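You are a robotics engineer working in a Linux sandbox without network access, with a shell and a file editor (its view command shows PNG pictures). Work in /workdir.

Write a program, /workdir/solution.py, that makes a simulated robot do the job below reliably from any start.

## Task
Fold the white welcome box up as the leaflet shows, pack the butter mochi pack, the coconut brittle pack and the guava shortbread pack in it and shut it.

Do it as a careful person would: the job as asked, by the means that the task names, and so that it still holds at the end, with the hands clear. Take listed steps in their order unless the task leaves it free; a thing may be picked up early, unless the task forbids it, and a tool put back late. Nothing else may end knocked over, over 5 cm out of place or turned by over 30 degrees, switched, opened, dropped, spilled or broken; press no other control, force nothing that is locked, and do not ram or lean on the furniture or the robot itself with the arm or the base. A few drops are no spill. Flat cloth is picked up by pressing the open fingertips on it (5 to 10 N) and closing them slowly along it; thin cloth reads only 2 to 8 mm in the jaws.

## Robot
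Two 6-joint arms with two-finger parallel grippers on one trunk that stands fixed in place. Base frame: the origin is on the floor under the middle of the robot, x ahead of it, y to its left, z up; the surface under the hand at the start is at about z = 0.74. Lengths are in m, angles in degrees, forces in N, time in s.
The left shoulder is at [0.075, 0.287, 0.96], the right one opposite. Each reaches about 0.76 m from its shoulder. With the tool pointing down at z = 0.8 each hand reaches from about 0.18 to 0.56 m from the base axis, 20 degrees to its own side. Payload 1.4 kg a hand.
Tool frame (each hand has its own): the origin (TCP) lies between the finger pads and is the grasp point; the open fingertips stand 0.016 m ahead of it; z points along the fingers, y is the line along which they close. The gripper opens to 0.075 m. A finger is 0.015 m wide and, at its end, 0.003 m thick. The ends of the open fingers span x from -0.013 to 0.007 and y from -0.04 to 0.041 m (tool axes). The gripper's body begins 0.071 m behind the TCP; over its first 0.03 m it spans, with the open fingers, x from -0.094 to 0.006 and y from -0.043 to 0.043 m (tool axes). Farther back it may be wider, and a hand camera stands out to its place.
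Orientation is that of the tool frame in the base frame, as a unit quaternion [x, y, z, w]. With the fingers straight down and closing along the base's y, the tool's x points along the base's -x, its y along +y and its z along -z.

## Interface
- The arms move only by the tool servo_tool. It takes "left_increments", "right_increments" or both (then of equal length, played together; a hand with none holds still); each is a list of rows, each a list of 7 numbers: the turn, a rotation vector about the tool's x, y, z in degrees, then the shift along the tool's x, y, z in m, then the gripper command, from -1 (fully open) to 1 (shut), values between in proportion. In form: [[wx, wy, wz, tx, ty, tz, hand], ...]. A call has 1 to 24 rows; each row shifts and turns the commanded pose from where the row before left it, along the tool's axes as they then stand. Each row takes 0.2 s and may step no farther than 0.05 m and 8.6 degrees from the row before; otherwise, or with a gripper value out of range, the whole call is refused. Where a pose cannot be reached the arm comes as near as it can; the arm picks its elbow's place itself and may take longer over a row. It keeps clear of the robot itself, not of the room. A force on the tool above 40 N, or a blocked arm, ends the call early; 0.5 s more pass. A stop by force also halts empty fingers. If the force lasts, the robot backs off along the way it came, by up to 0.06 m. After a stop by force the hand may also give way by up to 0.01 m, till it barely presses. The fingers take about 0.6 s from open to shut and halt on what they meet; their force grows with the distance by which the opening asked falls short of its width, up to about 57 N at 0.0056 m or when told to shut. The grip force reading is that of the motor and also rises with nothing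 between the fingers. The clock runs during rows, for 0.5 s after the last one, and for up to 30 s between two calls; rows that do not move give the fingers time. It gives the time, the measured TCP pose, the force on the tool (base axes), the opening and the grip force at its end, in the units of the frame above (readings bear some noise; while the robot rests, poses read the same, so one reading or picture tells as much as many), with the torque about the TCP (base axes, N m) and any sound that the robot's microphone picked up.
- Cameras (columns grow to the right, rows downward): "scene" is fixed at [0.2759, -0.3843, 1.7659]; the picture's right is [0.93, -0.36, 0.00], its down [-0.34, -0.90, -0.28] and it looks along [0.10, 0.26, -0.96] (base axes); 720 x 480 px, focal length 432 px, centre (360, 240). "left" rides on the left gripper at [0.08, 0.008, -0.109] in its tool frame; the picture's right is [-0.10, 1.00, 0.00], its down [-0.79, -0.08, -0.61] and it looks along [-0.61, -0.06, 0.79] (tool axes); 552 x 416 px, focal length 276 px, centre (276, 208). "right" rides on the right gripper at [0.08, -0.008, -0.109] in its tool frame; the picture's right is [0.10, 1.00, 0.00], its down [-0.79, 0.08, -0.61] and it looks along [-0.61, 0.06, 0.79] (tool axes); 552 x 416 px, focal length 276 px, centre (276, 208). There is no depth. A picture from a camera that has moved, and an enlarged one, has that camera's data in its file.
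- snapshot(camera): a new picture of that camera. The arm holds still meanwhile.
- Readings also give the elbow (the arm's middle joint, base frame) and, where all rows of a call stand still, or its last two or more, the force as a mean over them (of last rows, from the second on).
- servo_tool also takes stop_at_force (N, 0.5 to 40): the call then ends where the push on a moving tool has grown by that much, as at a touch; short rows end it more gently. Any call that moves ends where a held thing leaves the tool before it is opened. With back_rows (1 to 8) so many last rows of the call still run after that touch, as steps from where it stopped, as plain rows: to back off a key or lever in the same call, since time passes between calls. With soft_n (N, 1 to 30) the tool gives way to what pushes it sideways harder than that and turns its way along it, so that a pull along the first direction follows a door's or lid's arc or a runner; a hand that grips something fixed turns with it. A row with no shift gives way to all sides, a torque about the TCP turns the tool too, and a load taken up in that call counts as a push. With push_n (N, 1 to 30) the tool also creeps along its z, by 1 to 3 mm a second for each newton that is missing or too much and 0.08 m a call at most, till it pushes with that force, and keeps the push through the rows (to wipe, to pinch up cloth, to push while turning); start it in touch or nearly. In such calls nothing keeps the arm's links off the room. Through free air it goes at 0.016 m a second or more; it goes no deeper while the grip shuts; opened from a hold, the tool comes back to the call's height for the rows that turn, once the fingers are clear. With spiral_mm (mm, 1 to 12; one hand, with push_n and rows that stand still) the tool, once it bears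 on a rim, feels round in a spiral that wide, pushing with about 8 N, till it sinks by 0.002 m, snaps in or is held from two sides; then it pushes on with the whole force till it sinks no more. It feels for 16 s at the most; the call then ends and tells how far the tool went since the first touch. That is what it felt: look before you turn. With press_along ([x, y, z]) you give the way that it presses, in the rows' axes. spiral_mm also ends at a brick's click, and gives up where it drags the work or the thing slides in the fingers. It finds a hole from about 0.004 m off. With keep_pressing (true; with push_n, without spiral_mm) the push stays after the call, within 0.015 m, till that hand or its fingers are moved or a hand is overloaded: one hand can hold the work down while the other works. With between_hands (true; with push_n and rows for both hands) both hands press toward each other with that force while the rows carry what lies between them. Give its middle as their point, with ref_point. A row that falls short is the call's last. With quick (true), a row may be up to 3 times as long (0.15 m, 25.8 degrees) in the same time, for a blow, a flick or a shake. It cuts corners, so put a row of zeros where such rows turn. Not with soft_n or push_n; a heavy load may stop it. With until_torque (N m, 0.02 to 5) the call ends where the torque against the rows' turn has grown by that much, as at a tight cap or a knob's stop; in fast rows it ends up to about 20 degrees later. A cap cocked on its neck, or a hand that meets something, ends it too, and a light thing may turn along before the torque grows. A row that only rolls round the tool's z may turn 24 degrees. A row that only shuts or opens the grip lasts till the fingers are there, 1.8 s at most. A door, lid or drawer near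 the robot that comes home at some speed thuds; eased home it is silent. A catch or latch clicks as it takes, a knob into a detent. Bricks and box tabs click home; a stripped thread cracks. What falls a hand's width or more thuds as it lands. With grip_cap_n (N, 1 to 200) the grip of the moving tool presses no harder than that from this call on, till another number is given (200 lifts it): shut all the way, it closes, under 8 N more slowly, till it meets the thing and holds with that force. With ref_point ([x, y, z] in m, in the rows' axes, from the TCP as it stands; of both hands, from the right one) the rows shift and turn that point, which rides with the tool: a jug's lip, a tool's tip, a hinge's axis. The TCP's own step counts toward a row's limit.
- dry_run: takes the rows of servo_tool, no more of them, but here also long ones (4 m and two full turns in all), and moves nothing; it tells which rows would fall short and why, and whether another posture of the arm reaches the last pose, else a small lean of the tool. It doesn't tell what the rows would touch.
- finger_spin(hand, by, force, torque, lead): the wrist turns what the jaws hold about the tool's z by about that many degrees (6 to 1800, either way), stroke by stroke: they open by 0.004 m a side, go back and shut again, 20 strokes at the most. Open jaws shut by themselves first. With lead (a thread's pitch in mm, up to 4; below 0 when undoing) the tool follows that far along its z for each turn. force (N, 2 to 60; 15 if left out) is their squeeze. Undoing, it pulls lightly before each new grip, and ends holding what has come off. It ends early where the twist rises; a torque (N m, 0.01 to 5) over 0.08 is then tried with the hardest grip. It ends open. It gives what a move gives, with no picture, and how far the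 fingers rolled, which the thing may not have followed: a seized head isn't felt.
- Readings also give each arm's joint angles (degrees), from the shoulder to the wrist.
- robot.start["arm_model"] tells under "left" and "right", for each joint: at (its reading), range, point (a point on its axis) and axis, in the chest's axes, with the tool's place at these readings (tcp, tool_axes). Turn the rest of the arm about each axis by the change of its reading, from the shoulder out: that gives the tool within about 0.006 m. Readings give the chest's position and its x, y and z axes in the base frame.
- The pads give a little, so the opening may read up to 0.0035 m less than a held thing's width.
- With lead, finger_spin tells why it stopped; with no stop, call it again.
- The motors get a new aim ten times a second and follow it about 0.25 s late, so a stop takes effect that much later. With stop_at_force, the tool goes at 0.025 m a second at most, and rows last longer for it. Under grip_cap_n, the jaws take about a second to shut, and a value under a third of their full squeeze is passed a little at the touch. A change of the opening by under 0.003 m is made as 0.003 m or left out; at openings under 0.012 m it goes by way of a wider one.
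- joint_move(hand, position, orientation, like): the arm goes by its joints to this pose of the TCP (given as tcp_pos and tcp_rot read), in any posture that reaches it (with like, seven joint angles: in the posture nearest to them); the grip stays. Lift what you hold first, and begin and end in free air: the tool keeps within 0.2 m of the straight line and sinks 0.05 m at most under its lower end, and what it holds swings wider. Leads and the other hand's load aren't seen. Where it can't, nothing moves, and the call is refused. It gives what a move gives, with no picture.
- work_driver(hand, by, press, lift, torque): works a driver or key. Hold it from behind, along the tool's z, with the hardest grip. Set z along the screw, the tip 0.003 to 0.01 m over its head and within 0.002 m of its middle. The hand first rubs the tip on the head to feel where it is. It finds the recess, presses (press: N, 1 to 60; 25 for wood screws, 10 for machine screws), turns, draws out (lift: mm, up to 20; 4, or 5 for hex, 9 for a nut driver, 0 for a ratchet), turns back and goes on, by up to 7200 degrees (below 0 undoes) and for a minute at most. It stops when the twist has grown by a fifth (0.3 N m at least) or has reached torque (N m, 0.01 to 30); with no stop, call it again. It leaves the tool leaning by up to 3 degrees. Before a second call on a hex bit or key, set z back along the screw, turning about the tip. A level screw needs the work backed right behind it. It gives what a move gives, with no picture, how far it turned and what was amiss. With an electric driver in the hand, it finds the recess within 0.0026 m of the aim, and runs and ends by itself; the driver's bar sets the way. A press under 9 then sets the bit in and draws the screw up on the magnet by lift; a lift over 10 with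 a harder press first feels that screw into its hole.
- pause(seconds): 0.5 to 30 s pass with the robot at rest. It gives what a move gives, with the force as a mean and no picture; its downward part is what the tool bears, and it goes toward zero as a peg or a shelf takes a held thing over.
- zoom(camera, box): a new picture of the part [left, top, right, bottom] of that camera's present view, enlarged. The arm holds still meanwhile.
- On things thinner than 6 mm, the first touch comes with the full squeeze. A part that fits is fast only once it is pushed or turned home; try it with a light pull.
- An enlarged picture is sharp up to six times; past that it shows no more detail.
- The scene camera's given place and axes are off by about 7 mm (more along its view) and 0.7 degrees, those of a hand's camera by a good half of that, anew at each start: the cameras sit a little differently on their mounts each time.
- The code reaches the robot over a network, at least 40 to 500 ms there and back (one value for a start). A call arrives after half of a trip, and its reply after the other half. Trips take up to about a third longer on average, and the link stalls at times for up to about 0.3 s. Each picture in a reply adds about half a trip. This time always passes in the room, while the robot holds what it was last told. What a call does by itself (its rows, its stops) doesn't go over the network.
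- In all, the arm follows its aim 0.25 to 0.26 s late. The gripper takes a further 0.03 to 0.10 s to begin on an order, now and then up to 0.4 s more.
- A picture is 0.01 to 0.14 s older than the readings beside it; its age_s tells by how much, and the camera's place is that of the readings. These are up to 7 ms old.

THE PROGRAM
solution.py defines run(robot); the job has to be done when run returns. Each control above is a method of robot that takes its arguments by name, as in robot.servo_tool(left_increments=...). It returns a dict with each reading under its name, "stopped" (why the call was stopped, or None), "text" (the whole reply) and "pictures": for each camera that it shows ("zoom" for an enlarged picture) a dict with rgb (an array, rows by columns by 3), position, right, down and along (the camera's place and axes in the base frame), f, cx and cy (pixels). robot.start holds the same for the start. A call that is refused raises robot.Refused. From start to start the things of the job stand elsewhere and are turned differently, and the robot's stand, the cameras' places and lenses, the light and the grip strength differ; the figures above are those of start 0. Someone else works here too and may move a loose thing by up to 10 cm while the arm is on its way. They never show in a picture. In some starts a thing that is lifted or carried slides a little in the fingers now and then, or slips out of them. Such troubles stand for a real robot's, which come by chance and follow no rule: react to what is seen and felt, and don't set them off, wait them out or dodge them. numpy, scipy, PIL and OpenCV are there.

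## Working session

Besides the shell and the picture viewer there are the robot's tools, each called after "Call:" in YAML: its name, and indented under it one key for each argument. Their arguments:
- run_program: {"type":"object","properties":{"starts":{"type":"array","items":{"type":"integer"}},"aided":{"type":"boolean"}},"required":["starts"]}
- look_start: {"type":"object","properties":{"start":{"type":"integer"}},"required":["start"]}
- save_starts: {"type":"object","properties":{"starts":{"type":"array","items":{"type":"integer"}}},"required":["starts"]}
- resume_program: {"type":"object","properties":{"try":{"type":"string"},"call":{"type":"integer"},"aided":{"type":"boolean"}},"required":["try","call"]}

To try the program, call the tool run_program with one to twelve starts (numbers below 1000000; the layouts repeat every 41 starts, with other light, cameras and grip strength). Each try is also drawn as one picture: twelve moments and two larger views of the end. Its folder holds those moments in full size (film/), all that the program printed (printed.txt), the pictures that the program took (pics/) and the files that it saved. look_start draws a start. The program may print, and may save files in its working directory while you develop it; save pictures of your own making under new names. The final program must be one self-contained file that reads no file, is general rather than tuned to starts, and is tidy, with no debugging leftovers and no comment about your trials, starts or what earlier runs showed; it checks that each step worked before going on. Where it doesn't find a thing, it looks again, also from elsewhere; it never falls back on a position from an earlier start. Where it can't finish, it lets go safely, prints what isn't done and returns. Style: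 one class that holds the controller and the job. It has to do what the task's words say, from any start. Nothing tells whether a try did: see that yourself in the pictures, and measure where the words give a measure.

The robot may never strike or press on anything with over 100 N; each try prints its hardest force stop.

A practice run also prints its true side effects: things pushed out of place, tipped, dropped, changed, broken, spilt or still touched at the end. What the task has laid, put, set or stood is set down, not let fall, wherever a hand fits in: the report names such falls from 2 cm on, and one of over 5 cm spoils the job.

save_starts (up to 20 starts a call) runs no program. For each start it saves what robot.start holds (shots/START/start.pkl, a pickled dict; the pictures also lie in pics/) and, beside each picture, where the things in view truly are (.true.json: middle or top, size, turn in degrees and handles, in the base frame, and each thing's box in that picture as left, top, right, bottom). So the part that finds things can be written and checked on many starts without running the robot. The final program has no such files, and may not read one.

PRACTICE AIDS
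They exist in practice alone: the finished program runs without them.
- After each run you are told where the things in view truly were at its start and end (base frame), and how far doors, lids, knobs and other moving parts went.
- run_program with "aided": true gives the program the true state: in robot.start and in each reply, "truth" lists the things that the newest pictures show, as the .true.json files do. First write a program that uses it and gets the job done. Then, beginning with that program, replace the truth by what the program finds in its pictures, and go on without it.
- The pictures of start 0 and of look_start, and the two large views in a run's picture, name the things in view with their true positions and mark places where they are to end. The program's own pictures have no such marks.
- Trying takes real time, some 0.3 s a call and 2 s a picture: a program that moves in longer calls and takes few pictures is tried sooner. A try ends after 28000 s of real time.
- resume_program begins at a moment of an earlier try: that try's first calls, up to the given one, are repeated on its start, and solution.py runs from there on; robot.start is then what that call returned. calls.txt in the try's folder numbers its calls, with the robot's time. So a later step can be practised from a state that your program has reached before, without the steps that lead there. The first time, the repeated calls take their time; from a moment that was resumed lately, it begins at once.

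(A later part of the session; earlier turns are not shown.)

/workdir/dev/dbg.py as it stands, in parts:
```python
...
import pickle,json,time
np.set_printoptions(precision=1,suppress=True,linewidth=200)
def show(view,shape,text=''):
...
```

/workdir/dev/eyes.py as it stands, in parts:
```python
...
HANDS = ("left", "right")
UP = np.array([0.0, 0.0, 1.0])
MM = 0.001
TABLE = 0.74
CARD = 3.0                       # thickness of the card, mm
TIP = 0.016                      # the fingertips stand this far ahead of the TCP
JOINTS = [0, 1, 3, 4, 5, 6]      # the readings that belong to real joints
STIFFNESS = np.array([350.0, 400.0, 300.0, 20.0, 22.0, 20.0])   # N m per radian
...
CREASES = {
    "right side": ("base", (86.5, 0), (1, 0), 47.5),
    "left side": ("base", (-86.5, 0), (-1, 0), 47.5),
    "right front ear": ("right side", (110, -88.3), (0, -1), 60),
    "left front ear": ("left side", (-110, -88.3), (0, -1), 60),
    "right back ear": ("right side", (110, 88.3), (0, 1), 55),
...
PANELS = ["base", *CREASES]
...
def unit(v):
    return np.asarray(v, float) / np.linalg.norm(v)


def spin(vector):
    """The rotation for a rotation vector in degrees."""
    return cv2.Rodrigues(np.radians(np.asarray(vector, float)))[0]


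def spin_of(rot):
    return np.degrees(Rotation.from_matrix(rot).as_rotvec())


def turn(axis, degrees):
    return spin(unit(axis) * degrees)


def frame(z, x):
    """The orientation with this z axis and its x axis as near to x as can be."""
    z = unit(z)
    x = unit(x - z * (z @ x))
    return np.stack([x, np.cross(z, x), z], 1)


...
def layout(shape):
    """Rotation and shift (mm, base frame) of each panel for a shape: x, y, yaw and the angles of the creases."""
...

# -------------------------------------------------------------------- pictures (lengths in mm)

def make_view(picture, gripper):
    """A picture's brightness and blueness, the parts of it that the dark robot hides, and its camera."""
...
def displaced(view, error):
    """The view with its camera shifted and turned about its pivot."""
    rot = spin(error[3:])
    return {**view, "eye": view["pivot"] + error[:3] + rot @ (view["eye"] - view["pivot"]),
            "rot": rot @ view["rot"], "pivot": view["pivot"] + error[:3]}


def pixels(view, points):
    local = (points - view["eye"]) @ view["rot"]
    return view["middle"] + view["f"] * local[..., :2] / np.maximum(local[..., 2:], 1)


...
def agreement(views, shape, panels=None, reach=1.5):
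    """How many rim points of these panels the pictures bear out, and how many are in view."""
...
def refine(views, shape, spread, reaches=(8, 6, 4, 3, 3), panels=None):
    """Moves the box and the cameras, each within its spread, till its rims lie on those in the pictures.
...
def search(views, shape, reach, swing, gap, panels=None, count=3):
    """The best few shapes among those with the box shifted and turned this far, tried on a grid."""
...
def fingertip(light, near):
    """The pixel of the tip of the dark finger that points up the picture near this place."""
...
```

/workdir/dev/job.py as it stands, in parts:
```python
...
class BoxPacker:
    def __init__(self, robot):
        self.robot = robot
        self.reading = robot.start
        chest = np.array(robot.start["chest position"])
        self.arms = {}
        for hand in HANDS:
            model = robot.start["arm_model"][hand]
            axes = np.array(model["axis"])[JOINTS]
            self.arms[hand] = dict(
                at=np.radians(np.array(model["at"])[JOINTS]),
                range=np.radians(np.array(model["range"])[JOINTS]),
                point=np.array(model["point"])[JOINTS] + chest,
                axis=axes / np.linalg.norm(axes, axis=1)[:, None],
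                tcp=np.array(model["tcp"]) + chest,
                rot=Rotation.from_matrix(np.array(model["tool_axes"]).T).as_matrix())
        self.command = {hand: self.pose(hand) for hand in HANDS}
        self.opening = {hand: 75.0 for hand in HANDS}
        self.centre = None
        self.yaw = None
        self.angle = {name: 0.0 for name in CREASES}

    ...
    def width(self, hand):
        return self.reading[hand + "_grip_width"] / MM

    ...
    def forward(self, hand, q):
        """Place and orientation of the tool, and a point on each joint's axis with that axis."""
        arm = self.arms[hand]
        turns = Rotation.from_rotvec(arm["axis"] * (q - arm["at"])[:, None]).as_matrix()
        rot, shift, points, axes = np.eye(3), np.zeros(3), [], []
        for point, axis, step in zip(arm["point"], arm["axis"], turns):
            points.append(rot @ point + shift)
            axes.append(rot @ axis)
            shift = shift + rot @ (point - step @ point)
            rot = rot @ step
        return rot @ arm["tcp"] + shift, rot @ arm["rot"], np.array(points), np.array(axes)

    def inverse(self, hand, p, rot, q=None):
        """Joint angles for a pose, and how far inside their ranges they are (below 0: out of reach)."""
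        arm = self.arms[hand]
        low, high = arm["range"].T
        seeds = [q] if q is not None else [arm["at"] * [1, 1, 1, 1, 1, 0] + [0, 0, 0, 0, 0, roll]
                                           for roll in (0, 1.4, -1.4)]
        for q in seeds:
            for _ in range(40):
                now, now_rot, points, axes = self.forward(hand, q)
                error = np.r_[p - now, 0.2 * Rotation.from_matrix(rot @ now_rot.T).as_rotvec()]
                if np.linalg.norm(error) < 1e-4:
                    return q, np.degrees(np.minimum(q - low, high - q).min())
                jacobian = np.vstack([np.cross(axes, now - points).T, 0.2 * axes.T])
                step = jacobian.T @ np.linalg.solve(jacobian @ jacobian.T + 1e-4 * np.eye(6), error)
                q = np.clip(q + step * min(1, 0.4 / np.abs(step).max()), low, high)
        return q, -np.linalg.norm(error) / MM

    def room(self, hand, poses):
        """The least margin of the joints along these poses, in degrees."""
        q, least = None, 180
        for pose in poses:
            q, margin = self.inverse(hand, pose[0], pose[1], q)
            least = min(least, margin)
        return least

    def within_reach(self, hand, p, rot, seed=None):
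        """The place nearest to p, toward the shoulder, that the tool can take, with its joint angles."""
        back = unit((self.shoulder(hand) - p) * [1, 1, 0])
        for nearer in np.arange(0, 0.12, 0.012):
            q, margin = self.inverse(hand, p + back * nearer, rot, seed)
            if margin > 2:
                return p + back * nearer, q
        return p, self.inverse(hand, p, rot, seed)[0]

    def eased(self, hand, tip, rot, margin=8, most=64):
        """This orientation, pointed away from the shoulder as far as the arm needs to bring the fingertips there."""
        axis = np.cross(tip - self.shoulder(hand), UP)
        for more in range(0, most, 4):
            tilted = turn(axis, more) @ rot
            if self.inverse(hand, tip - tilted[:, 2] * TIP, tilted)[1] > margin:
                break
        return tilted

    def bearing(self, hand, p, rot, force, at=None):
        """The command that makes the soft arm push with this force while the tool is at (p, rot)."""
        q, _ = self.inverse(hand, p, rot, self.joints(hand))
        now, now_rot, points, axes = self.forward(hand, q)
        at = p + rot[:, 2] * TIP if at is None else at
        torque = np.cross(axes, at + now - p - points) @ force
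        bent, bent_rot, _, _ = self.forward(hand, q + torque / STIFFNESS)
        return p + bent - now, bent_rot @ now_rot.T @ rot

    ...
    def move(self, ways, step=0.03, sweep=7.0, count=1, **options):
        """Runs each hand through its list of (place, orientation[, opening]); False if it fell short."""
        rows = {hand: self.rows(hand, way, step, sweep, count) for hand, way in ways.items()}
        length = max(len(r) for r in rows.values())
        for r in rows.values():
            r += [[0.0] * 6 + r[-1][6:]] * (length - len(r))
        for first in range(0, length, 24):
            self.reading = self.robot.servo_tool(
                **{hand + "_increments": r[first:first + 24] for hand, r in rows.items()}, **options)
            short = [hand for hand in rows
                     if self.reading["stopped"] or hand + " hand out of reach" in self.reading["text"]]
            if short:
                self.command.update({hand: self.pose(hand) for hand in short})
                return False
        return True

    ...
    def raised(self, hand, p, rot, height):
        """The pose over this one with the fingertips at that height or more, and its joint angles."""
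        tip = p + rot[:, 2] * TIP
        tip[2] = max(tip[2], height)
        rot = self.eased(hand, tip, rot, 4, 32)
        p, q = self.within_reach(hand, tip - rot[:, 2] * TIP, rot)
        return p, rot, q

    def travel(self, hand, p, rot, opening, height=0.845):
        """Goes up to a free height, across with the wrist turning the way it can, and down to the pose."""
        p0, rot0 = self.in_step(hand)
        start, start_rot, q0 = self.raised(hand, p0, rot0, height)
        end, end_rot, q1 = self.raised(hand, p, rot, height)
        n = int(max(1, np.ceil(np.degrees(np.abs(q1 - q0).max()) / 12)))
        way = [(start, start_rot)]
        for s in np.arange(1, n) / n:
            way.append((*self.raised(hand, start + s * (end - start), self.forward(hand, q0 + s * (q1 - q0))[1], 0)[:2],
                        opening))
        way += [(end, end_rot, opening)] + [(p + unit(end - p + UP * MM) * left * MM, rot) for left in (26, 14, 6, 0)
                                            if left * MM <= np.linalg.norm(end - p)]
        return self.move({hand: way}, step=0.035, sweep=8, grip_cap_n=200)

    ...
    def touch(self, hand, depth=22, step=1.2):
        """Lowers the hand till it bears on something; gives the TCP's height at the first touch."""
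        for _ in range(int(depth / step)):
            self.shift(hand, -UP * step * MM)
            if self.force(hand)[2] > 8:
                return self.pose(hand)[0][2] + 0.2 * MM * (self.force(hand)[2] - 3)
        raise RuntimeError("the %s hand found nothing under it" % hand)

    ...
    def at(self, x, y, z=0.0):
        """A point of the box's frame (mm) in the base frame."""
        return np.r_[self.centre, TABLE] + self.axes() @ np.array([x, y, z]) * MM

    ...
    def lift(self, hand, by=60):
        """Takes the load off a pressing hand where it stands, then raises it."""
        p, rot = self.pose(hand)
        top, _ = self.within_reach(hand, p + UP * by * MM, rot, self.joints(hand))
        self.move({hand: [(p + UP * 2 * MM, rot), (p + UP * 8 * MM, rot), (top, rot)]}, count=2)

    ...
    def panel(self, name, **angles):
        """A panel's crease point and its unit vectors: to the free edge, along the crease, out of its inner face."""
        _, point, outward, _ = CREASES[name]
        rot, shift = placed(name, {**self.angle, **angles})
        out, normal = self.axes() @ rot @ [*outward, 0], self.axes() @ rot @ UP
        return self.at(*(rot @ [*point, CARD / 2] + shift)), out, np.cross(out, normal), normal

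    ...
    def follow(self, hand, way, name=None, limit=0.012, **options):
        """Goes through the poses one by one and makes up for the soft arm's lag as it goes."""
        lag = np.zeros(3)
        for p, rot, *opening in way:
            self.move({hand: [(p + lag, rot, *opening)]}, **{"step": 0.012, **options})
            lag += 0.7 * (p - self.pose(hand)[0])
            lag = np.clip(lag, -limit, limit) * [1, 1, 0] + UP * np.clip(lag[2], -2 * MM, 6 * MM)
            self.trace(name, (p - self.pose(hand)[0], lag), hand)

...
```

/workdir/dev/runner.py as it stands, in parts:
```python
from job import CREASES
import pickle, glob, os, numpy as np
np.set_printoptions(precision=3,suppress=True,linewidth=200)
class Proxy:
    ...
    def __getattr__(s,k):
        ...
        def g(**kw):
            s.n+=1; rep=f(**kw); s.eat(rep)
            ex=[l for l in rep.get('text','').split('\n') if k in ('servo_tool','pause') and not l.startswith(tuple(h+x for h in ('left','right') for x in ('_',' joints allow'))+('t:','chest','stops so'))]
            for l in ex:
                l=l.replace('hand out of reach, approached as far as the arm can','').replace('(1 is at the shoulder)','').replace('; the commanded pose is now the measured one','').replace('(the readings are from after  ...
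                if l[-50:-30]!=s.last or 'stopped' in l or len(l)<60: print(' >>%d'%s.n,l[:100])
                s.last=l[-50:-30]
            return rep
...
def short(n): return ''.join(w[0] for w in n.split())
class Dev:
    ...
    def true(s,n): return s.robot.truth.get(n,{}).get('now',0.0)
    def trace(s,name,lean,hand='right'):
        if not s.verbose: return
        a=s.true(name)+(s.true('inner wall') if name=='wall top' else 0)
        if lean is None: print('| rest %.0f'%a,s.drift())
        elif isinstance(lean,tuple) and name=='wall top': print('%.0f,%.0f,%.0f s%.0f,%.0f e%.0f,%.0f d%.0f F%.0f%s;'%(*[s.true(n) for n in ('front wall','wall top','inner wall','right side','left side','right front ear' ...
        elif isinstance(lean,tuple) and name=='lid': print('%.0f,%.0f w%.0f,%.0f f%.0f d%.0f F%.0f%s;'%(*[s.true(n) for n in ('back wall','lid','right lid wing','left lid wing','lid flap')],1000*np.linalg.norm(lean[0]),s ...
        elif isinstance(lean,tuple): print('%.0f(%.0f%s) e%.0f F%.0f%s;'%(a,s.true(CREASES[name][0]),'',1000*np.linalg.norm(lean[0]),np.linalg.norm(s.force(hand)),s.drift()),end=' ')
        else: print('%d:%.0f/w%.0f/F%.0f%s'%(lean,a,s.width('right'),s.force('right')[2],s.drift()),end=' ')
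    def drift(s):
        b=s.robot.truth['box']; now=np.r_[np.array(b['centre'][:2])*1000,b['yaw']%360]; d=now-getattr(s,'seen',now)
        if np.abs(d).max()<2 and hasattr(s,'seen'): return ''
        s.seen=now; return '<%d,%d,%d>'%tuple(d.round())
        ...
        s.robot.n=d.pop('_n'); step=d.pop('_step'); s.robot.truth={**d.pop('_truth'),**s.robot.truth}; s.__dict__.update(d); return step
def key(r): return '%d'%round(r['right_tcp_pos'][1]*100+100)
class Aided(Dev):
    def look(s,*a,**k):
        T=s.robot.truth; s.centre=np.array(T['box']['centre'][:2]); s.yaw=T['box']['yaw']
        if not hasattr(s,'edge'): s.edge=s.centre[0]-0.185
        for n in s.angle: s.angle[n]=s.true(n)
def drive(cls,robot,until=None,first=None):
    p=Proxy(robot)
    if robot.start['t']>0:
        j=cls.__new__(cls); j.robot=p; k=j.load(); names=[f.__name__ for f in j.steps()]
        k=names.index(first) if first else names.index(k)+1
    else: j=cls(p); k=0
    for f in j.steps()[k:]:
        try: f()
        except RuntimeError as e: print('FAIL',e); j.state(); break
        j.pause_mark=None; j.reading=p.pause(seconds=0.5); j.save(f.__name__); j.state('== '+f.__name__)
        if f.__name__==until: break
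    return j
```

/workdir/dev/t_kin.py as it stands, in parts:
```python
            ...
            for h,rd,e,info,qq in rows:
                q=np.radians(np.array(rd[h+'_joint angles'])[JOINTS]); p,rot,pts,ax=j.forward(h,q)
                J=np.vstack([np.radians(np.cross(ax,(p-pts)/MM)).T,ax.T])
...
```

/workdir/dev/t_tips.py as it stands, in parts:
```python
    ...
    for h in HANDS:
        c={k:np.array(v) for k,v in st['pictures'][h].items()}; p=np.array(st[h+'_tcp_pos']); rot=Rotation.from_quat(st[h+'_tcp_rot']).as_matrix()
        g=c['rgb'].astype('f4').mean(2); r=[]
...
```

```bash
cd /workdir; cat > dev/arms.py <<'E'
from eyes import *

# What may be amiss in an arm, as mean and spread: the joints' zeros (degrees), their sag (degrees per N m),
# and the shift (mm) and turn (degrees) of its camera on the mount.
FLAW_MEAN = np.r_[np.zeros(6), 0, 0.05, 0.12, 0.2, 0.6, 0, np.zeros(6)]
FLAW_SPREAD = np.r_[[1.5] * 6, 0.01, 0.03, 0.06, 0.2, 0.3, 0.01, [3] * 3, [0.35] * 3]


class Arms:
    def __init__(self, robot):
        self.robot = robot
        self.reading = robot.start
        chest = np.array(robot.start["chest position"])
        self.arms, self.flaws, self.mounts = {}, {}, {}
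        for hand in HANDS:
            model = robot.start["arm_model"][hand]
            axes = np.array(model["axis"])[JOINTS]
            self.arms[hand] = dict(
                at=np.radians(np.array(model["at"])[JOINTS]),
                range=np.radians(np.array(model["range"])[JOINTS]),
                point=np.array(model["point"])[JOINTS] + chest,
                axis=axes / np.linalg.norm(axes, axis=1)[:, None],
                tcp=np.array(model["tcp"]) + chest,
                rot=Rotation.from_matrix(np.array(model["tool_axes"]).T).as_matrix())
            self.flaws[hand] = FLAW_MEAN.copy()
            view, (p, rot) = make_view(robot.start["pictures"][hand], True), self.read(hand)
            self.mounts[hand] = rot.T @ (view["eye"] - p / MM), rot.T @ view["rot"]
        self.sent = {hand: self.read(hand) for hand in HANDS}
        self.command = {hand: self.pose(hand) for hand in HANDS}
        self.opening = {hand: 75.0 for hand in HANDS}
        self.shape = np.r_[450.0, -150.0, 180.0, np.zeros(len(CREASES))]
        self.scene_error = np.zeros(6)
        self.scene_spread = [6, 6, 9, 0.5, 0.5, 0.5]
        self.heard = ""

    # ---------------------------------------------------------------- the arms

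    def read(self, hand):
        return (np.array(self.reading[hand + "_tcp_pos"]),
                Rotation.from_quat(self.reading[hand + "_tcp_rot"]).as_matrix())

    def pose(self, hand):
        """Where the tool truly is."""
        (p, rot), (shift, twist) = self.read(hand), self.error(hand, self.joints(hand))
        return p + shift, twist @ rot

    def joints(self, hand):
        return np.radians(np.array(self.reading[hand + "_joint angles"])[JOINTS])

    def width(self, hand):
        return self.reading[hand + "_grip_width"] / MM

    def force(self, hand):
        return np.array(self.reading[hand + "_force"])

    def shoulder(self, hand):
        return self.arms[hand]["point"][0] * [1, 1, 0]

    def forward(self, hand, q):
        """Place and orientation of the tool, and a point on each joint's axis with that axis."""
        arm = self.arms[hand]
        rot, shift, points, axes = np.eye(3), np.zeros(3), [], []
        for point, axis, angle in zip(arm["point"], arm["axis"], q - arm["at"]):
            points.append(rot @ point + shift)
            axes.append(rot @ axis)
            rot = rot @ cv2.Rodrigues(axis * angle)[0]
            shift = points[-1] - rot @ point
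        return rot @ arm["tcp"] + shift, rot @ arm["rot"], np.array(points), np.array(axes)

    def error(self, hand, q, flaws=None):
        """The shift and the turn from where the tool is read to where it is, at these joint angles."""
        flaws = self.flaws[hand] if flaws is None else flaws
        p, rot, points, axes = self.forward(hand, q)
        masses = [(1, 1.0, (points[1] + points[2]) / 2), (2, 1.3, 0.7 * points[2] + 0.3 * points[3]),
                  (3, 0.4, points[3]), (4, 0.4, points[4]), (5, 0.8, p - 0.1 * rot[:, 2])]
        torque = sum(9.8 * mass * np.sum(np.cross(UP, at - points) * axes, 1) * (np.arange(6) <= joint)
                     for joint, mass, at in masses)
        true, true_rot, _, _ = self.forward(hand, q + np.radians(flaws[:6] + flaws[6:12] * torque))
        return true - p, true_rot @ rot.T

    def inverse(self, hand, p, rot, q=None):
        """Joint angles for a pose, and how far inside their ranges they are (below 0: out of reach)."""
        arm = self.arms[hand]
        low, high = arm["range"].T
        offset = np.radians(self.flaws[hand][:6])
        seeds = [q] if q is not None else [np.r_[arm["at"][:5], roll] for roll in (0, 1.4, -1.4)]
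        for q in seeds:
            for _ in range(30):
                now, now_rot, points, axes = self.forward(hand, q + offset)
                error = np.r_[p - now, 0.2 * np.radians(spin_of(rot @ now_rot.T))]
                if np.linalg.norm(error) < 1e-4:
                    return q, np.degrees(np.minimum(q - low, high - q).min())
                jacobian = np.vstack([np.cross(axes, now - points).T, 0.2 * axes.T])
                step = jacobian.T @ np.linalg.solve(jacobian @ jacobian.T + 1e-4 * np.eye(6), error)
                q = np.clip(q + step * min(1, 0.4 / np.abs(step).max()), low, high)
        return q, -np.linalg.norm(error) / MM

    def room(self, hand, poses):
        """The least margin of the joints along these poses, in degrees."""
        q, least = None, 180
        for pose in poses:
            q, margin = self.inverse(hand, pose[0], pose[1], q)
            least = min(least, margin)
        return least

    def within_reach(self, hand, p, rot, seed=None):
        """The place nearest to p, toward the shoulder, that the tool can take, with its joint angles."""
        back = unit((self.shoulder(hand) - p) * [1, 1, 0])
        for nearer in np.arange(0, 0.12, 0.012):
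            q, margin = self.inverse(hand, p + back * nearer, rot, seed)
            if margin > 3:
                return p + back * nearer, q
        return p, self.inverse(hand, p, rot, seed)[0]

    def eased(self, hand, tip, rot, margin=8, most=64):
        """This orientation, pointed away from the shoulder as far as the arm needs to bring the fingertips there."""
        axis = np.cross(tip - self.shoulder(hand), UP)
        for more in range(0, most, 4):
            tilted = turn(axis, more) @ rot
            if self.inverse(hand, tip - tilted[:, 2] * TIP, tilted)[1] > margin:
                break
        return tilted

    def bearing(self, hand, p, rot, force, at=None):
        """The command that makes the soft arm push with this force while the tool is at (p, rot)."""
        q, _ = self.inverse(hand, p, rot, self.joints(hand))
        now, now_rot, points, axes = self.forward(hand, q)
        at = p + rot[:, 2] * TIP if at is None else at
        torque = np.cross(axes, at + now - p - points) @ force
        bent, bent_rot, _, _ = self.forward(hand, q + torque / STIFFNESS)
        return p + bent - now, bent_rot @ now_rot.T @ rot

    def rows(self, hand, way, step, sweep, count):
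        """The rows that take the tool through these true poses, each with the opening to have on the way there."""
        p0, rot0 = self.sent[hand]
        q, rows = self.joints(hand), []
        for p, rot, *opening in way:
            self.command[hand] = p, rot
            if opening:
                self.opening[hand] = float(np.clip(opening[0], 0, 75))
            q, _ = self.inverse(hand, p, rot, q)
            shift, twist = self.error(hand, q)
            p, rot = p - shift, twist.T @ rot
            angles = spin_of(rot0.T @ rot)
            n = int(max(count, np.ceil(np.linalg.norm(p - p0) / step), np.ceil(np.linalg.norm(angles) / sweep)))
            for i in range(n):
                here = rot0 @ spin(angles * i / n)
                rows.append([float(v) for v in (*angles / n, *here.T @ (p - p0) / n, 1 - self.opening[hand] / 37.5)])
            p0, rot0 = p, rot
        self.sent[hand] = p0, rot0
        return rows

    def move(self, hand, way, step=0.03, sweep=7.0, count=1, **options):
        """Runs a hand through a list of (place, orientation[, opening]); False if it fell short."""
        rows = self.rows(hand, way, step, sweep, count)
        for first in range(0, len(rows), 24):
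            self.reading = self.robot.servo_tool(**{hand + "_increments": rows[first:first + 24]}, **options)
            self.heard += "".join(line for line in self.reading["text"].splitlines() if "heard" in line)
            if self.reading["stopped"] or hand + " hand out of reach" in self.reading["text"]:
                self.sent[hand], self.command[hand] = self.read(hand), self.pose(hand)
                return False
        return True

    def shift(self, hand, by, **options):
        p, rot = self.command[hand]
        return self.move(hand, [(p + by, rot)], **options)

    def jaws(self, hand, opening, **options):
        return self.move(hand, [(*self.command[hand], opening)], **options)

    def wait(self, seconds):
        self.reading = self.robot.pause(seconds=seconds)

    def follow(self, hand, way, name=None, tries=1, limit=14, sink=3, **options):
        """Goes through the poses one by one and makes up for the soft arm's lag as it goes."""
        lag = self.command[hand][0] - self.pose(hand)[0]
        for p, rot, *opening in way:
            for _ in range(tries):
                lag = np.clip(lag / MM, [-limit, -limit, -sink], [limit, limit, 12]) * MM
                self.move(hand, [(p + lag, rot, *opening)], **{"step": 0.012, **options})
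                miss = p - self.pose(hand)[0]
                lag += 0.9 * miss
                if np.linalg.norm(miss) < 1.5 * MM:
                    break
            self.trace(name, miss, hand)

    def raised(self, hand, p, rot, height):
        """The pose over this one with the fingertips at that height or more, and its joint angles."""
        tip = p + rot[:, 2] * TIP
        tip[2] = max(tip[2], height)
        rot = self.eased(hand, tip, rot, 7, 32)
        p, q = self.within_reach(hand, tip - rot[:, 2] * TIP, rot)
        return p, rot, q

    def travel(self, hand, p, rot, opening, height=0.845):
        """Goes up to a free height, across with the wrist turning the way it can, and down to the pose."""
        for _ in range(3):
            p0, rot0 = self.pose(hand)
            self.sent[hand] = self.sent[hand] if np.linalg.norm(self.command[hand][0] - p0) < 0.03 else self.read(hand)
            start, start_rot, q0 = self.raised(hand, p0, rot0, height)
            end, end_rot, q1 = self.raised(hand, p, rot, height)
            n = int(max(1, np.ceil(np.degrees(np.abs(q1 - q0).max()) / 12)))
            way = [(start, start_rot)]
            for s in np.arange(1, n) / n:
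                between = self.raised(hand, start + s * (end - start), self.forward(hand, q0 + s * (q1 - q0))[1], 0)
                way.append((*between[:2], opening))
            way.append((end, end_rot, opening))
            way += [(p + unit(end - p + UP * MM) * left * MM, rot) for left in (26, 14, 6, 0)
                    if left * MM <= np.linalg.norm(end - p)]
            if self.move(hand, way, step=0.035, sweep=8, grip_cap_n=200):
                return True
        return False

    def touch(self, hand, depth=16, step=1.2):
        """Lowers the hand till it bears on something; gives the TCP's height at the first touch."""
        for _ in range(int(depth / step)):
            self.shift(hand, -UP * step * MM)
            if self.force(hand)[2] > 8:
                return self.pose(hand)[0][2] + 0.2 * MM * (self.force(hand)[2] - 3)
        raise RuntimeError("the %s hand found nothing under it" % hand)

    def lift(self, hand, by=60):
        """Takes the load off a pressing hand where it stands, then raises it."""
        p, rot = self.pose(hand)
        top, _ = self.within_reach(hand, p + UP * by * MM, rot, self.joints(hand))
        self.move(hand, [(p + UP * 2 * MM, rot), (p + UP * 8 * MM, rot), (top, rot)], count=2)

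    def park(self, hand, height=0.845):
        side = 1 if hand == "left" else -1
        self.travel(hand, np.array([0.25, side * 0.42, 0.97]), frame(-UP, np.array([-1.0, -side * 0.5, 0])), 75, height)

    # ---------------------------------------------------------------- the box's frame

    def axes(self):
        return turn(UP, self.shape[2])

    def at(self, x, y, z=0.0):
        """A point of the box's frame (mm) in the base frame."""
        return UP * TABLE + (np.r_[self.shape[:2], 0] + self.axes() @ [x, y, z]) * MM

    def along(self, x, y, z=0.0):
        return self.axes() @ unit([x, y, z])

    def angle(self, name):
        return self.shape[2 + PANELS.index(name)]

    def bent(self, angles):
        """The present shape with these creases at other angles."""
        shape = self.shape.copy()
        for name, angle in angles.items():
            shape[2 + PANELS.index(name)] = angle
        return shape

    def panel(self, name, angle=None):
        """A panel's crease point and its unit vectors: to the free edge, along the crease, out of its inner face."""
        _, point, outward, _ = CREASES[name]
        rot, shift = (part[PANELS.index(name)] for part in layout(self.bent({} if angle is None else {name: angle})))
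        out = rot @ [*outward, 0]
        return (rot @ [*point, CARD / 2] + shift) * MM, out, np.cross(out, rot[:, 2]), rot[:, 2]

    # ---------------------------------------------------------------- seeing

    def camera(self, hand, tool, q, flaws):
        """Place (mm) and axes of a hand's camera, and the true TCP, from the tool's pose as it is read."""
        shift, twist = self.error(hand, q, flaws)
        p, rot = (tool[0] + shift) / MM, twist @ tool[1]
        eye, axes = self.mounts[hand]
        return dict(eye=p + rot @ (eye + flaws[12:15]), rot=rot @ spin(flaws[15:]) @ axes, pivot=p)

    def view(self, hand):
        view = make_view(self.robot.snapshot(camera=hand)["pictures"][hand], True)
        eye, axes = self.mounts[hand]
        rot = view["rot"] @ axes.T
        view.update(hand=hand, tool=((view["eye"] - rot @ eye) * MM, rot), q=self.joints(hand),
                    spread=[0.3, 0.3, 1.2, 0.3, 0.3, 0.2])
        return {**view, **self.camera(hand, view["tool"], view["q"], self.flaws[hand])}

    def overview(self, middle, size):
        """The scene camera's enlarged view of the table around this point, this far to each side."""
        whole = make_view(self.robot.start["pictures"]["scene"], False)
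        corners = pixels(whole, np.array([middle / MM + [x * size[0], y * size[1], 0] for x in (-1, 1) for y in (-1, 1)]))
        frame_size = np.array(whole["blind"].shape[::-1])
        half = frame_size * min(0.5, np.max(np.ptp(corners, axis=0) / frame_size) / 2)
        centre = np.clip((corners.max(0) + corners.min(0)) / 2, half, frame_size - half)
        reply = self.robot.zoom(camera="scene", box=[int(v) for v in (*centre - half, *centre + half)])
        view = make_view(reply["pictures"]["zoom"], False)
        view.update(pivot=view["eye"], spread=self.scene_spread)
        return displaced(view, self.scene_error)

    def locate(self, views, reach, swing, gap, panels=None):
        """The box's best pose in these views, this near to the present one, and the share of its rims borne out."""
        found = []
        for shape in search(views, self.shape, reach, swing, gap, panels):
            shape, seen, _ = refine(views, shape, np.r_[10, 10, 4, [0.5] * len(CREASES)], panels=panels)
            good, total = agreement(seen, shape, panels)
            found.append((good - 0.4 * total, good / (total + 8), np.r_[shape[:3], self.shape[3:]]))
        _, share, shape = max(found, key=lambda entry: entry[0])
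        return shape, share

    def find_blank(self):
        for hand in HANDS:
            self.park(hand)
        view = self.overview(np.array([0.45, -0.2, TABLE]), (280, 480))
        view["spread"] = [0.1, 0.1, 8, 0.01, 0.01, 0.01]
        self.shape, share = self.locate([view], (160, 240), 54, 8)
        self.note("blank", self.shape[:3], share)
        if share < 0.6:
            raise RuntimeError("the flat box is not to be seen")

    def calibrate(self):
        """Looks at the flat blank with both hands from several postures, and finds what is amiss in the arms."""
        sights, tips = [], {}
        stations = {"right": [(40, 0, 110, 0, 0, 90), (-20, 90, 70, -25, 10, 90), (60, 110, 90, -30, 0, 0),
                              (30, -70, 60, 0, 25, 0), (20, 60, 60, 10, 0, -90), (70, -20, 80, 10, -10, -90)],
                    "left": [(60, -60, 110, 10, 10, 0), (20, -110, 60, 48, 10, 0), (30, -20, 70, 20, 20, -70),
                             (70, -120, 60, 0, 0, 60), (0, -130, 90, 0, 15, -90), (80, -100, 50, 25, 25, 0)]}
        for hand, spots in stations.items():
            lights = []
            for x, y, z, lean, pitch, roll in spots:
                upright = frame(-UP, turn(UP, roll) @ [-1, 0, 0])
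                rot = self.eased(hand, self.at(x, y, z), spin([-lean, -pitch, 0]) @ upright)
                if self.inverse(hand, self.at(x, y, z), rot)[1] < 3:
                    continue
                self.travel(hand, self.at(x, y, z) - rot[:, 2] * TIP, rot, 75)
                self.wait(0.5)
                view = self.view(hand)
                lights.append(view["light"])
                view["spread"] = [0.3, 0.3, 8, 2.5, 2.5, 0.3]
                shape, share = self.locate([view], (42, 42), 6, 6)
                view["spread"] = [8, 8, 8, 3, 3, 3]
                shape, (seen,), information = refine([view], shape, np.full(len(shape), 0.001), (10, 7, 5, 4, 3, 3))
                good, total = agreement([seen], shape)
                self.note(hand, "%.2f %.2f %d" % (share, good / max(total, 1), total), shape[:3] - self.shape[:3])
                if good > 0.7 * total > 40:
                    scatter = np.linalg.inv(information[-6:, -6:]) + np.diag([0.5] * 3 + [0.1] * 3) ** 2
                    sights.append((seen, shape, np.linalg.inv(np.linalg.cholesky(scatter))))
                    tips[hand] = {**view, "light": np.percentile(lights, 70, axis=0)}
                    self.adjust(sights, tips if len(lights) > 2 else {})
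            self.park(hand)
            if sum(seen["hand"] == hand for seen, _, _ in sights) < 3:
                raise RuntimeError("the %s hand's camera cannot make out the box" % hand)
        view = self.overview(self.at(0, 80), (170, 300))
        shape, _ = self.locate([{**view, "spread": [0.1, 0.1, 8, 0.01, 0.01, 0.01]}], (48, 48), 3, 6)
        self.scene_error[:2] = self.shape[:2] - shape[:2]
        _, (seen,), _ = refine([displaced(view, self.scene_error)], self.shape, np.full(len(shape), 0.001), (10, 7, 5, 4, 3, 3))
        self.scene_error = np.r_[seen["eye"] - view["eye"], spin_of(seen["rot"] @ view["rot"].T)]
        self.scene_spread = [1, 1, 2, 0.05, 0.05, 0.1]
        self.note("scene", self.scene_error, agreement([seen], self.shape))

    def adjust(self, sights, tips):
        """Fits the arms' flaws and the blank's pose to where the cameras saw themselves and the fingertips."""
        corners = np.array([[5.5, -39.5, TIP / MM], [5.5, 39.5, TIP / MM]])

        def tip_pixels(hand, flaws):
            eye, axes = self.mounts[hand]
            return pixels({**tips[hand], "eye": eye + flaws[12:15], "rot": spin(flaws[15:]) @ axes}, corners)

        seen_tips = {hand: [fingertip(tips[hand]["light"], near) for near in tip_pixels(hand, FLAW_MEAN)] for hand in tips}

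        def misfits(x):
            flaws = dict(zip(HANDS, x[3:].reshape(2, -1)))
            parts = [(x[:3] - self.shape[:3]) / [30, 30, 3]] + [(f - FLAW_MEAN) / FLAW_SPREAD for f in flaws.values()]
            parts += [np.ravel(tip_pixels(hand, flaws[hand]) - seen_tips[hand]) for hand in tips]
            for seen, shape, whiten in sights:
                camera = self.camera(seen["hand"], seen["tool"], seen["q"], flaws[seen["hand"]])
                rot = turn(UP, shape[2] - x[2])
                eye = rot @ (camera["eye"] - [*x[:2], 0]) + [*shape[:2], 0]
                twist = rot @ camera["rot"] @ seen["rot"].T
                parts.append(whiten @ np.r_[eye + twist @ (seen["pivot"] - seen["eye"]) - seen["pivot"], spin_of(twist)])
            return np.concatenate(parts)

        fit = least_squares(misfits, np.r_[self.shape[:3], np.ravel([self.flaws[hand] for hand in HANDS])],
                            loss="soft_l1", f_scale=2, max_nfev=12)
        self.shape[:3] = fit.x[:3]
        self.flaws = dict(zip(HANDS, fit.x[3:].reshape(2, -1)))
        self.command = {hand: self.pose(hand) for hand in HANDS}
        self.fitted = fit

    def note(self, *words):
        pass

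    def trace(self, name, miss, hand="right"):
        pass
E
python3 - <<'E'
s=open('/workdir/dev/runner.py').read()
s=s.replace("from job import CREASES","from eyes import CREASES, PANELS, wrap")
a=s.index("    def trace("); b=s.index("    def drift(")
s=s[:a]+'''    def trace(s,name,miss,hand='right'):
        if not s.verbose or name is None: return
        names={'wall top':('front wall','wall top','inner wall','right side','left side','right front ear','left front ear'),'lid':('back wall','lid','lid flap','right lid wing','left lid wing')}.get(name,(name,))
        a=','.join('%.0f'%s.true(n) for n in names)
        if miss is None: print('| rest',a,s.drift())
        elif isinstance(miss,np.ndarray): print('%s d%.0f F%.0f%s;'%(a,1000*np.linalg.norm(miss),s.force(hand)[2],s.drift()),end=' ')
        else: print('%d:%s/w%.0f/F%.0f%s'%(miss,a,s.width(hand),s.force(hand)[2],s.drift()),end=' ')
    def truepose(s):
        T=s.robot.truth; return np.r_[np.array(T['box']['centre'][:2])*1000,T['box']['yaw']%360]
'''+s[b:]
a=s.index("class Aided"); b=s.index("def drive")
s=s[:a]+s[b:]
s=s.replace("precision=3","precision=1")
open('/workdir/dev/runner.py','w').write(s)
E
cat > solution.py <<'E'
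import sys; sys.path.insert(0,'/workdir/dev')
from arms import *; from runner import *
class J(Dev,Arms):
    def steps(s): return [s.find_blank,s.calibrate]
def run(robot):
    j=drive(J,robot); print('pose err',j.shape[:3]-j.truepose()); print(j.flaws); print(j.fitted.fun[39:].round(1))
E
```

```text
(no output)
```

Call:
run_program:
  starts: [5,6]
  aided: true

```text
start 5: the program ran to its end; ended at 86 s after 42 calls; force stops 0; side effects: none; picture: runs/077_start5/film.png
truly, at the start (base frame, m): white welcome box middle [0.519, -0.19, 0.741], turned 170.0 degrees; butter mochi pack middle [0.431, 0.134, 0.751], turned 91.0 degrees; white welcome box inside top [0.519, -0.191, 0.743], turned 170.0 degrees; coconut brittle pack middle [0.577, 0.183, 0.749], turned -99.0 degrees; guava shortbread pack middle [0.583, 0.083, 0.75], turned -98.0 degrees; white welcome box right side middle [0.41, -0.171, 0.741], turned to 0.0 degrees (shut 90.0, open 0.0); white welcome box right front ear middle [0.43, -0.056, 0.741], turned to -0.0 degrees (shut 90.0, open 0.0); white welcome box inner wall middle [0.547, -0.022, 0.741], turned to 0.0 degrees (shut 90.0, open 0.0); white welcome box right back ear middle [0.391, -0.285, 0.741], turned to 0.0 degrees (shut 90.0, open 0.0); white welcome box wall top middle [0.543, -0.049, 0.741], turned to -0.0 degrees (shut 90.0, open 0.0); white welcome box front wall middle [0.538, -0.076, 0.741], turned to -0.0 degrees (shut 90.0, open 0.0); white welcome box back wall middle [0.5, -0.304, 0.741], turned to -0.0 degrees (shut 90.0, open 0.0); white welcome box right lid wing middle [0.382, -0.399, 0.741], turned to 0.0 degrees (shut 90.0, open 0.0); white welcome box left front ear middle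 [0.648, -0.092, 0.741], turned to -0.0 degrees (shut 90.0, open 0.0)
truly, at the end (base frame, m): white welcome box middle [0.519, -0.19, 0.741], turned 170.0 degrees; butter mochi pack middle [0.431, 0.134, 0.751], turned 91.0 degrees; white welcome box inside top [0.519, -0.191, 0.743], turned 170.0 degrees; coconut brittle pack middle [0.577, 0.183, 0.749], turned -99.0 degrees; guava shortbread pack middle [0.583, 0.083, 0.75], turned -98.0 degrees; white welcome box right lid wing middle [0.382, -0.399, 0.741], turned to 0.0 degrees (shut 90.0, open 0.0); white welcome box right back ear middle [0.391, -0.285, 0.741], turned to 0.0 degrees (shut 90.0, open 0.0); white welcome box lid middle [0.482, -0.413, 0.741], turned to 0.0 degrees (shut 90.0, open 0.0); white welcome box lid flap middle [0.464, -0.517, 0.741], turned to 0.0 degrees (shut 90.0, open 0.0); white welcome box back wall middle [0.5, -0.304, 0.741], turned to -0.0 degrees (shut 90.0, open 0.0); white welcome box right side middle [0.41, -0.171, 0.741], turned to 0.0 degrees (shut 90.0, open 0.0); white welcome box left lid wing middle [0.58, -0.433, 0.741], turned to 0.0 degrees (shut 90.0, open 0.0); white welcome box left back ear middle [0.609, -0.322, 0.741], turned to 0.0 degrees (shut 90.0, open 0.0); red syrup bottle middle [0.61, -0.615, 0.803], turned -94.0 degrees
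truly, parts that move: white welcome box right side turns from 90 (shut) to 0 (open) degrees: 0 at the start, 0 to 0 on the way, 0 at the end; white welcome box right front ear turns from 90 (shut) to 0 (open) degrees: -0 at the start, -0 to -0 on the way, -0 at the end; white welcome box inner wall turns from 90 (shut) to 0 (open) degrees: 0 at the start, 0 to 0 on the way, 0 at the end; white welcome box right back ear turns from 90 (shut) to 0 (open) degrees: 0 at the start, 0 to 0 on the way, 0 at the end; white welcome box wall top turns from 90 (shut) to 0 (open) degrees: -0 at the start, -0 to -0 on the way, -0 at the end; white welcome box front wall turns from 90 (shut) to 0 (open) degrees: -0 at the start, -0 to -0 on the way, -0 at the end; white welcome box back wall turns from 90 (shut) to 0 (open) degrees: -0 at the start, -0 to -0 on the way, -0 at the end; white welcome box right lid wing turns from 90 (shut) to 0 (open) degrees: 0 at the start, 0 to 0 on the way, 0 at the end
   blank [ 501.8 -187.6  169.7] 0.837075066481938
== find_blank [4] t9 [0.519, -0.19] 170.0  
   right 0.90 0.94 169 [11.  -7.8 -1.8]
   right 0.88 0.92 156 [8.7 4.3 0.7]
   right 0.88 0.92 164 [ 1.8 -5.  -0.2]
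   right 0.84 0.87 181 [ 1.4  1.8 -0.2]
   right 0.89 0.96 101 [ 1.7 -0.6 -0.1]
   right 0.90 0.96 115 [1.2 0.2 0.1]
   left 0.87 0.91 185 [3.6 5.2 1.6]
   left 0.82 0.87 147 [4.1 6.4 1. ]
   left 0.83 0.87 166 [-6.4 -5.5 -0.1]
   left 0.88 0.93 156 [ 3.1  2.2 -0.1]
   left 0.82 0.86 200 [-0.7  0.8  0. ]
   scene [ 9.  -3.7 10.7 -0.2 -0.1  1. ] (np.float64(315.21678845874123), np.float64(341.11250217853194))
== calibrate [42] t86 [0.519, -0.19] 170.0  
pose err [-7.1  0.3  0.8]
{'left': array([ 0.3, -0.3, -0.8,  1.1,  1.5, -1.5, -0. ,  0.1,  0.1,  0.3, -0.4,  0. ,  4.2,  1.4, -2. , -0.3,  0.2,  0. ]), 'right': array([ 0.9, -2. ,  1.8, -1.2,  0.9, -2.4,  0. ,  0. ,  0.1,  0.3,  0.3,  0. ,  1.5,  1.9, -1.6,  0.2,  0.2,  0.1])}
[ 1.4  0.6  1.7 -0.3  0.8  1.8 -0.2  1.2  0.2 -1.8  0.7  0.7 -0.4  0.5 -0.4 -0.3 -0.7  0.1  0.1  1.4  0.3  0.1  1.3 -1.1  0.4  0.4 -0.1  0.4  0.2  2.9  0.8 -0.9  1.  -0.9 -0.2 -0.6 -1.   0.2  0.7
 -0.9  0.3 -0.1  1.7  0.5 -1.5  0.  -0.6 -0.5  1.6 -0.5  1.7  1.8 -1.1  0.4  1.6 -0.3 -1.9 -2.9  0.1 -1.2 -1.  -0.8  2.2  1.5  0.5  2.1 -0.6 -0.4 -0.5  0.3  0.4 -0.5 -0.3  0.6]

start 6: the program ran to its end; ended at 92 s after 43 calls; force stops 0; side effects: none; picture: runs/077_start6/film.png
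truly, at the start (base frame, m): white welcome box middle [0.404, -0.141, 0.741], turned 162.0 degrees; butter mochi pack middle [0.291, 0.138, 0.751], turned -169.0 degrees; white welcome box inside top [0.403, -0.143, 0.743], turned 162.0 degrees; coconut brittle pack middle [0.516, 0.181, 0.749], turned 11.0 degrees; guava shortbread pack middle [0.406, 0.194, 0.75], turned 109.0 degrees; white welcome box right side middle [0.298, -0.108, 0.741], turned to 0.0 degrees (shut 90.0, open 0.0); white welcome box right back ear middle [0.263, -0.217, 0.741], turned to 0.0 degrees (shut 90.0, open 0.0); white welcome box right front ear middle [0.334, 0.004, 0.741], turned to -0.0 degrees (shut 90.0, open 0.0); white welcome box back wall middle [0.368, -0.252, 0.741], turned to -0.0 degrees (shut 90.0, open 0.0); white welcome box front wall middle [0.439, -0.031, 0.741], turned to -0.0 degrees (shut 90.0, open 0.0); white welcome box inner wall middle [0.455, 0.021, 0.741], turned to 0.0 degrees (shut 90.0, open 0.0); white welcome box wall top middle [0.447, -0.005, 0.741], turned to -0.0 degrees (shut 90.0, open 0.0); white welcome box left side middle [0.509, -0.175, 0.741], turned to 0.0 degrees (shut 90.0, open 0.0); white welcome box right lid wing middle [0.238, -0.329, 0.741], turned to 0.0 degrees (shut 90.0, open 0.0); white welcome box left back ear middle [0.474, -0.285, 0.741], turned to 0.0 degrees (shut 90.0, open 0.0); white welcome box lid middle [0.335, -0.357, 0.741], turned to 0.0 degrees (shut 90.0, open 0.0)
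truly, at the end (base frame, m): white welcome box middle [0.404, -0.141, 0.741], turned 162.0 degrees; butter mochi pack middle [0.291, 0.138, 0.751], turned -169.0 degrees; white welcome box inside top [0.403, -0.143, 0.743], turned 162.0 degrees; coconut brittle pack middle [0.516, 0.181, 0.749], turned 11.0 degrees; guava shortbread pack middle [0.406, 0.194, 0.75], turned 109.0 degrees; white welcome box lid flap middle [0.303, -0.458, 0.741], turned to 0.0 degrees (shut 90.0, open 0.0); white welcome box right lid wing middle [0.238, -0.329, 0.741], turned to 0.0 degrees (shut 90.0, open 0.0); white welcome box lid middle [0.335, -0.357, 0.741], turned to 0.0 degrees (shut 90.0, open 0.0); white welcome box left lid wing middle [0.43, -0.39, 0.741], turned to 0.0 degrees (shut 90.0, open 0.0); white welcome box right back ear middle [0.263, -0.217, 0.741], turned to 0.0 degrees (shut 90.0, open 0.0); white welcome box back wall middle [0.368, -0.252, 0.741], turned to -0.0 degrees (shut 90.0, open 0.0); red syrup bottle middle [0.51, -0.565, 0.803], turned -94.0 degrees; white welcome box left back ear middle [0.474, -0.285, 0.741], turned to 0.0 degrees (shut 90.0, open 0.0); blue syrup bottle middle [0.51, -0.647, 0.803], turned -87.0 degrees; white welcome box right side middle [0.298, -0.108, 0.741], turned to 0.0 degrees (shut 90.0, open 0.0); white welcome box left side middle [0.509, -0.175, 0.741], turned to 0.0 degrees (shut 90.0, open 0.0)
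truly, parts that move: white welcome box right side turns from 90 (shut) to 0 (open) degrees: 0 at the start, 0 to 0 on the way, 0 at the end; white welcome box right back ear turns from 90 (shut) to 0 (open) degrees: 0 at the start, 0 to 0 on the way, 0 at the end; white welcome box right front ear turns from 90 (shut) to 0 (open) degrees: -0 at the start, -0 to -0 on the way, -0 at the end; white welcome box back wall turns from 90 (shut) to 0 (open) degrees: -0 at the start, -0 to -0 on the way, -0 at the end; white welcome box front wall turns from 90 (shut) to 0 (open) degrees: -0 at the start, -0 to -0 on the way, -0 at the end; white welcome box inner wall turns from 90 (shut) to 0 (open) degrees: 0 at the start, 0 to 0 on the way, 0 at the end; white welcome box wall top turns from 90 (shut) to 0 (open) degrees: -0 at the start, -0 to -0 on the way, -0 at the end; white welcome box left side turns from 90 (shut) to 0 (open) degrees: 0 at the start, 0 to 0 on the way, 0 at the end
   blank [ 418.3 -131.9  162.2] 0.8937905730101653
== find_blank [4] t9 [0.404, -0.141] 162.0  
   right 0.91 0.95 169 [-17.4 -11.9  -0.2]
   right 0.89 0.93 149 [ 1.2 -8.7 -0. ]
   right 0.88 0.93 160 [ 2.  -2.4 -0.1]
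   right 0.87 0.91 170 [ 0.6  0.5 -0.1]
   right 0.85 0.92 92 [0.  2.6 0.3]
   left 0.89 0.93 187 [-14.1  -1.4  -3. ]
   left 0.84 0.88 152 [0.8 2.4 0.4]
   left 0.90 0.94 170 [1.  5.  0.3]
   left 0.89 0.95 122 [-2.9  2.3 -0.4]
   left 0.92 0.96 194 [-1.1  0.4 -0.3]
   left 0.84 0.88 168 [0.  0.9 0.3]
   scene [-4.7 -2.4 -0.5 -0.4 -0.2  0.5] (np.float64(92.80000351002275), np.float64(242.06662943390705))
== calibrate [43] t92 [0.404, -0.141] 162.0  
pose err [3.1 0.5 0.6]
{'left': array([-0.7, -0.3, -0.3, -0.5,  0.1,  2.1, -0. ,  0. ,  0.2,  0.5,  0.7,  0. , -2.6, -1.2, -0.4, -0.2,  0.1,  0.2]), 'right': array([-0. , -1.2, -0.1, -1.2, -0.6, -0.4, -0. ,  0.1,  0.2,  0.3,  0.5, -0. ,  2.3, -0.2,  2.7,  0.3,  0.4, -0. ])}
[-0.7 -0.7  0.5 -0.3  1.2 -0.   0.5 -0.4  0.5 -0.8  0.9  0.7  0.2  0.1  0.6 -1.5 -0.8 -0.4  0.3  0.5 -0.5 -0.2  0.8 -0.7  0.1  0.1  0.4  0.1  0.3  1.1 -0.1 -1.1  0.5  0.9 -0.5 -0.   0.7  1.1 -0.5
 -0.2  0.2 -1.6  0.  -1.   1.5 -0.8 -1.5  1.1  1.3 -0.3  1.1  1.3  1.9 -0.6 -1.1  1.8 -0.3  0.8 -0.4 -0.8  1.5 -0.8 -0.1  0.1  0.1  0.1  0.9 -1.8 -0.2  0.5  0.3 -1.3 -0.5  1.9]
```

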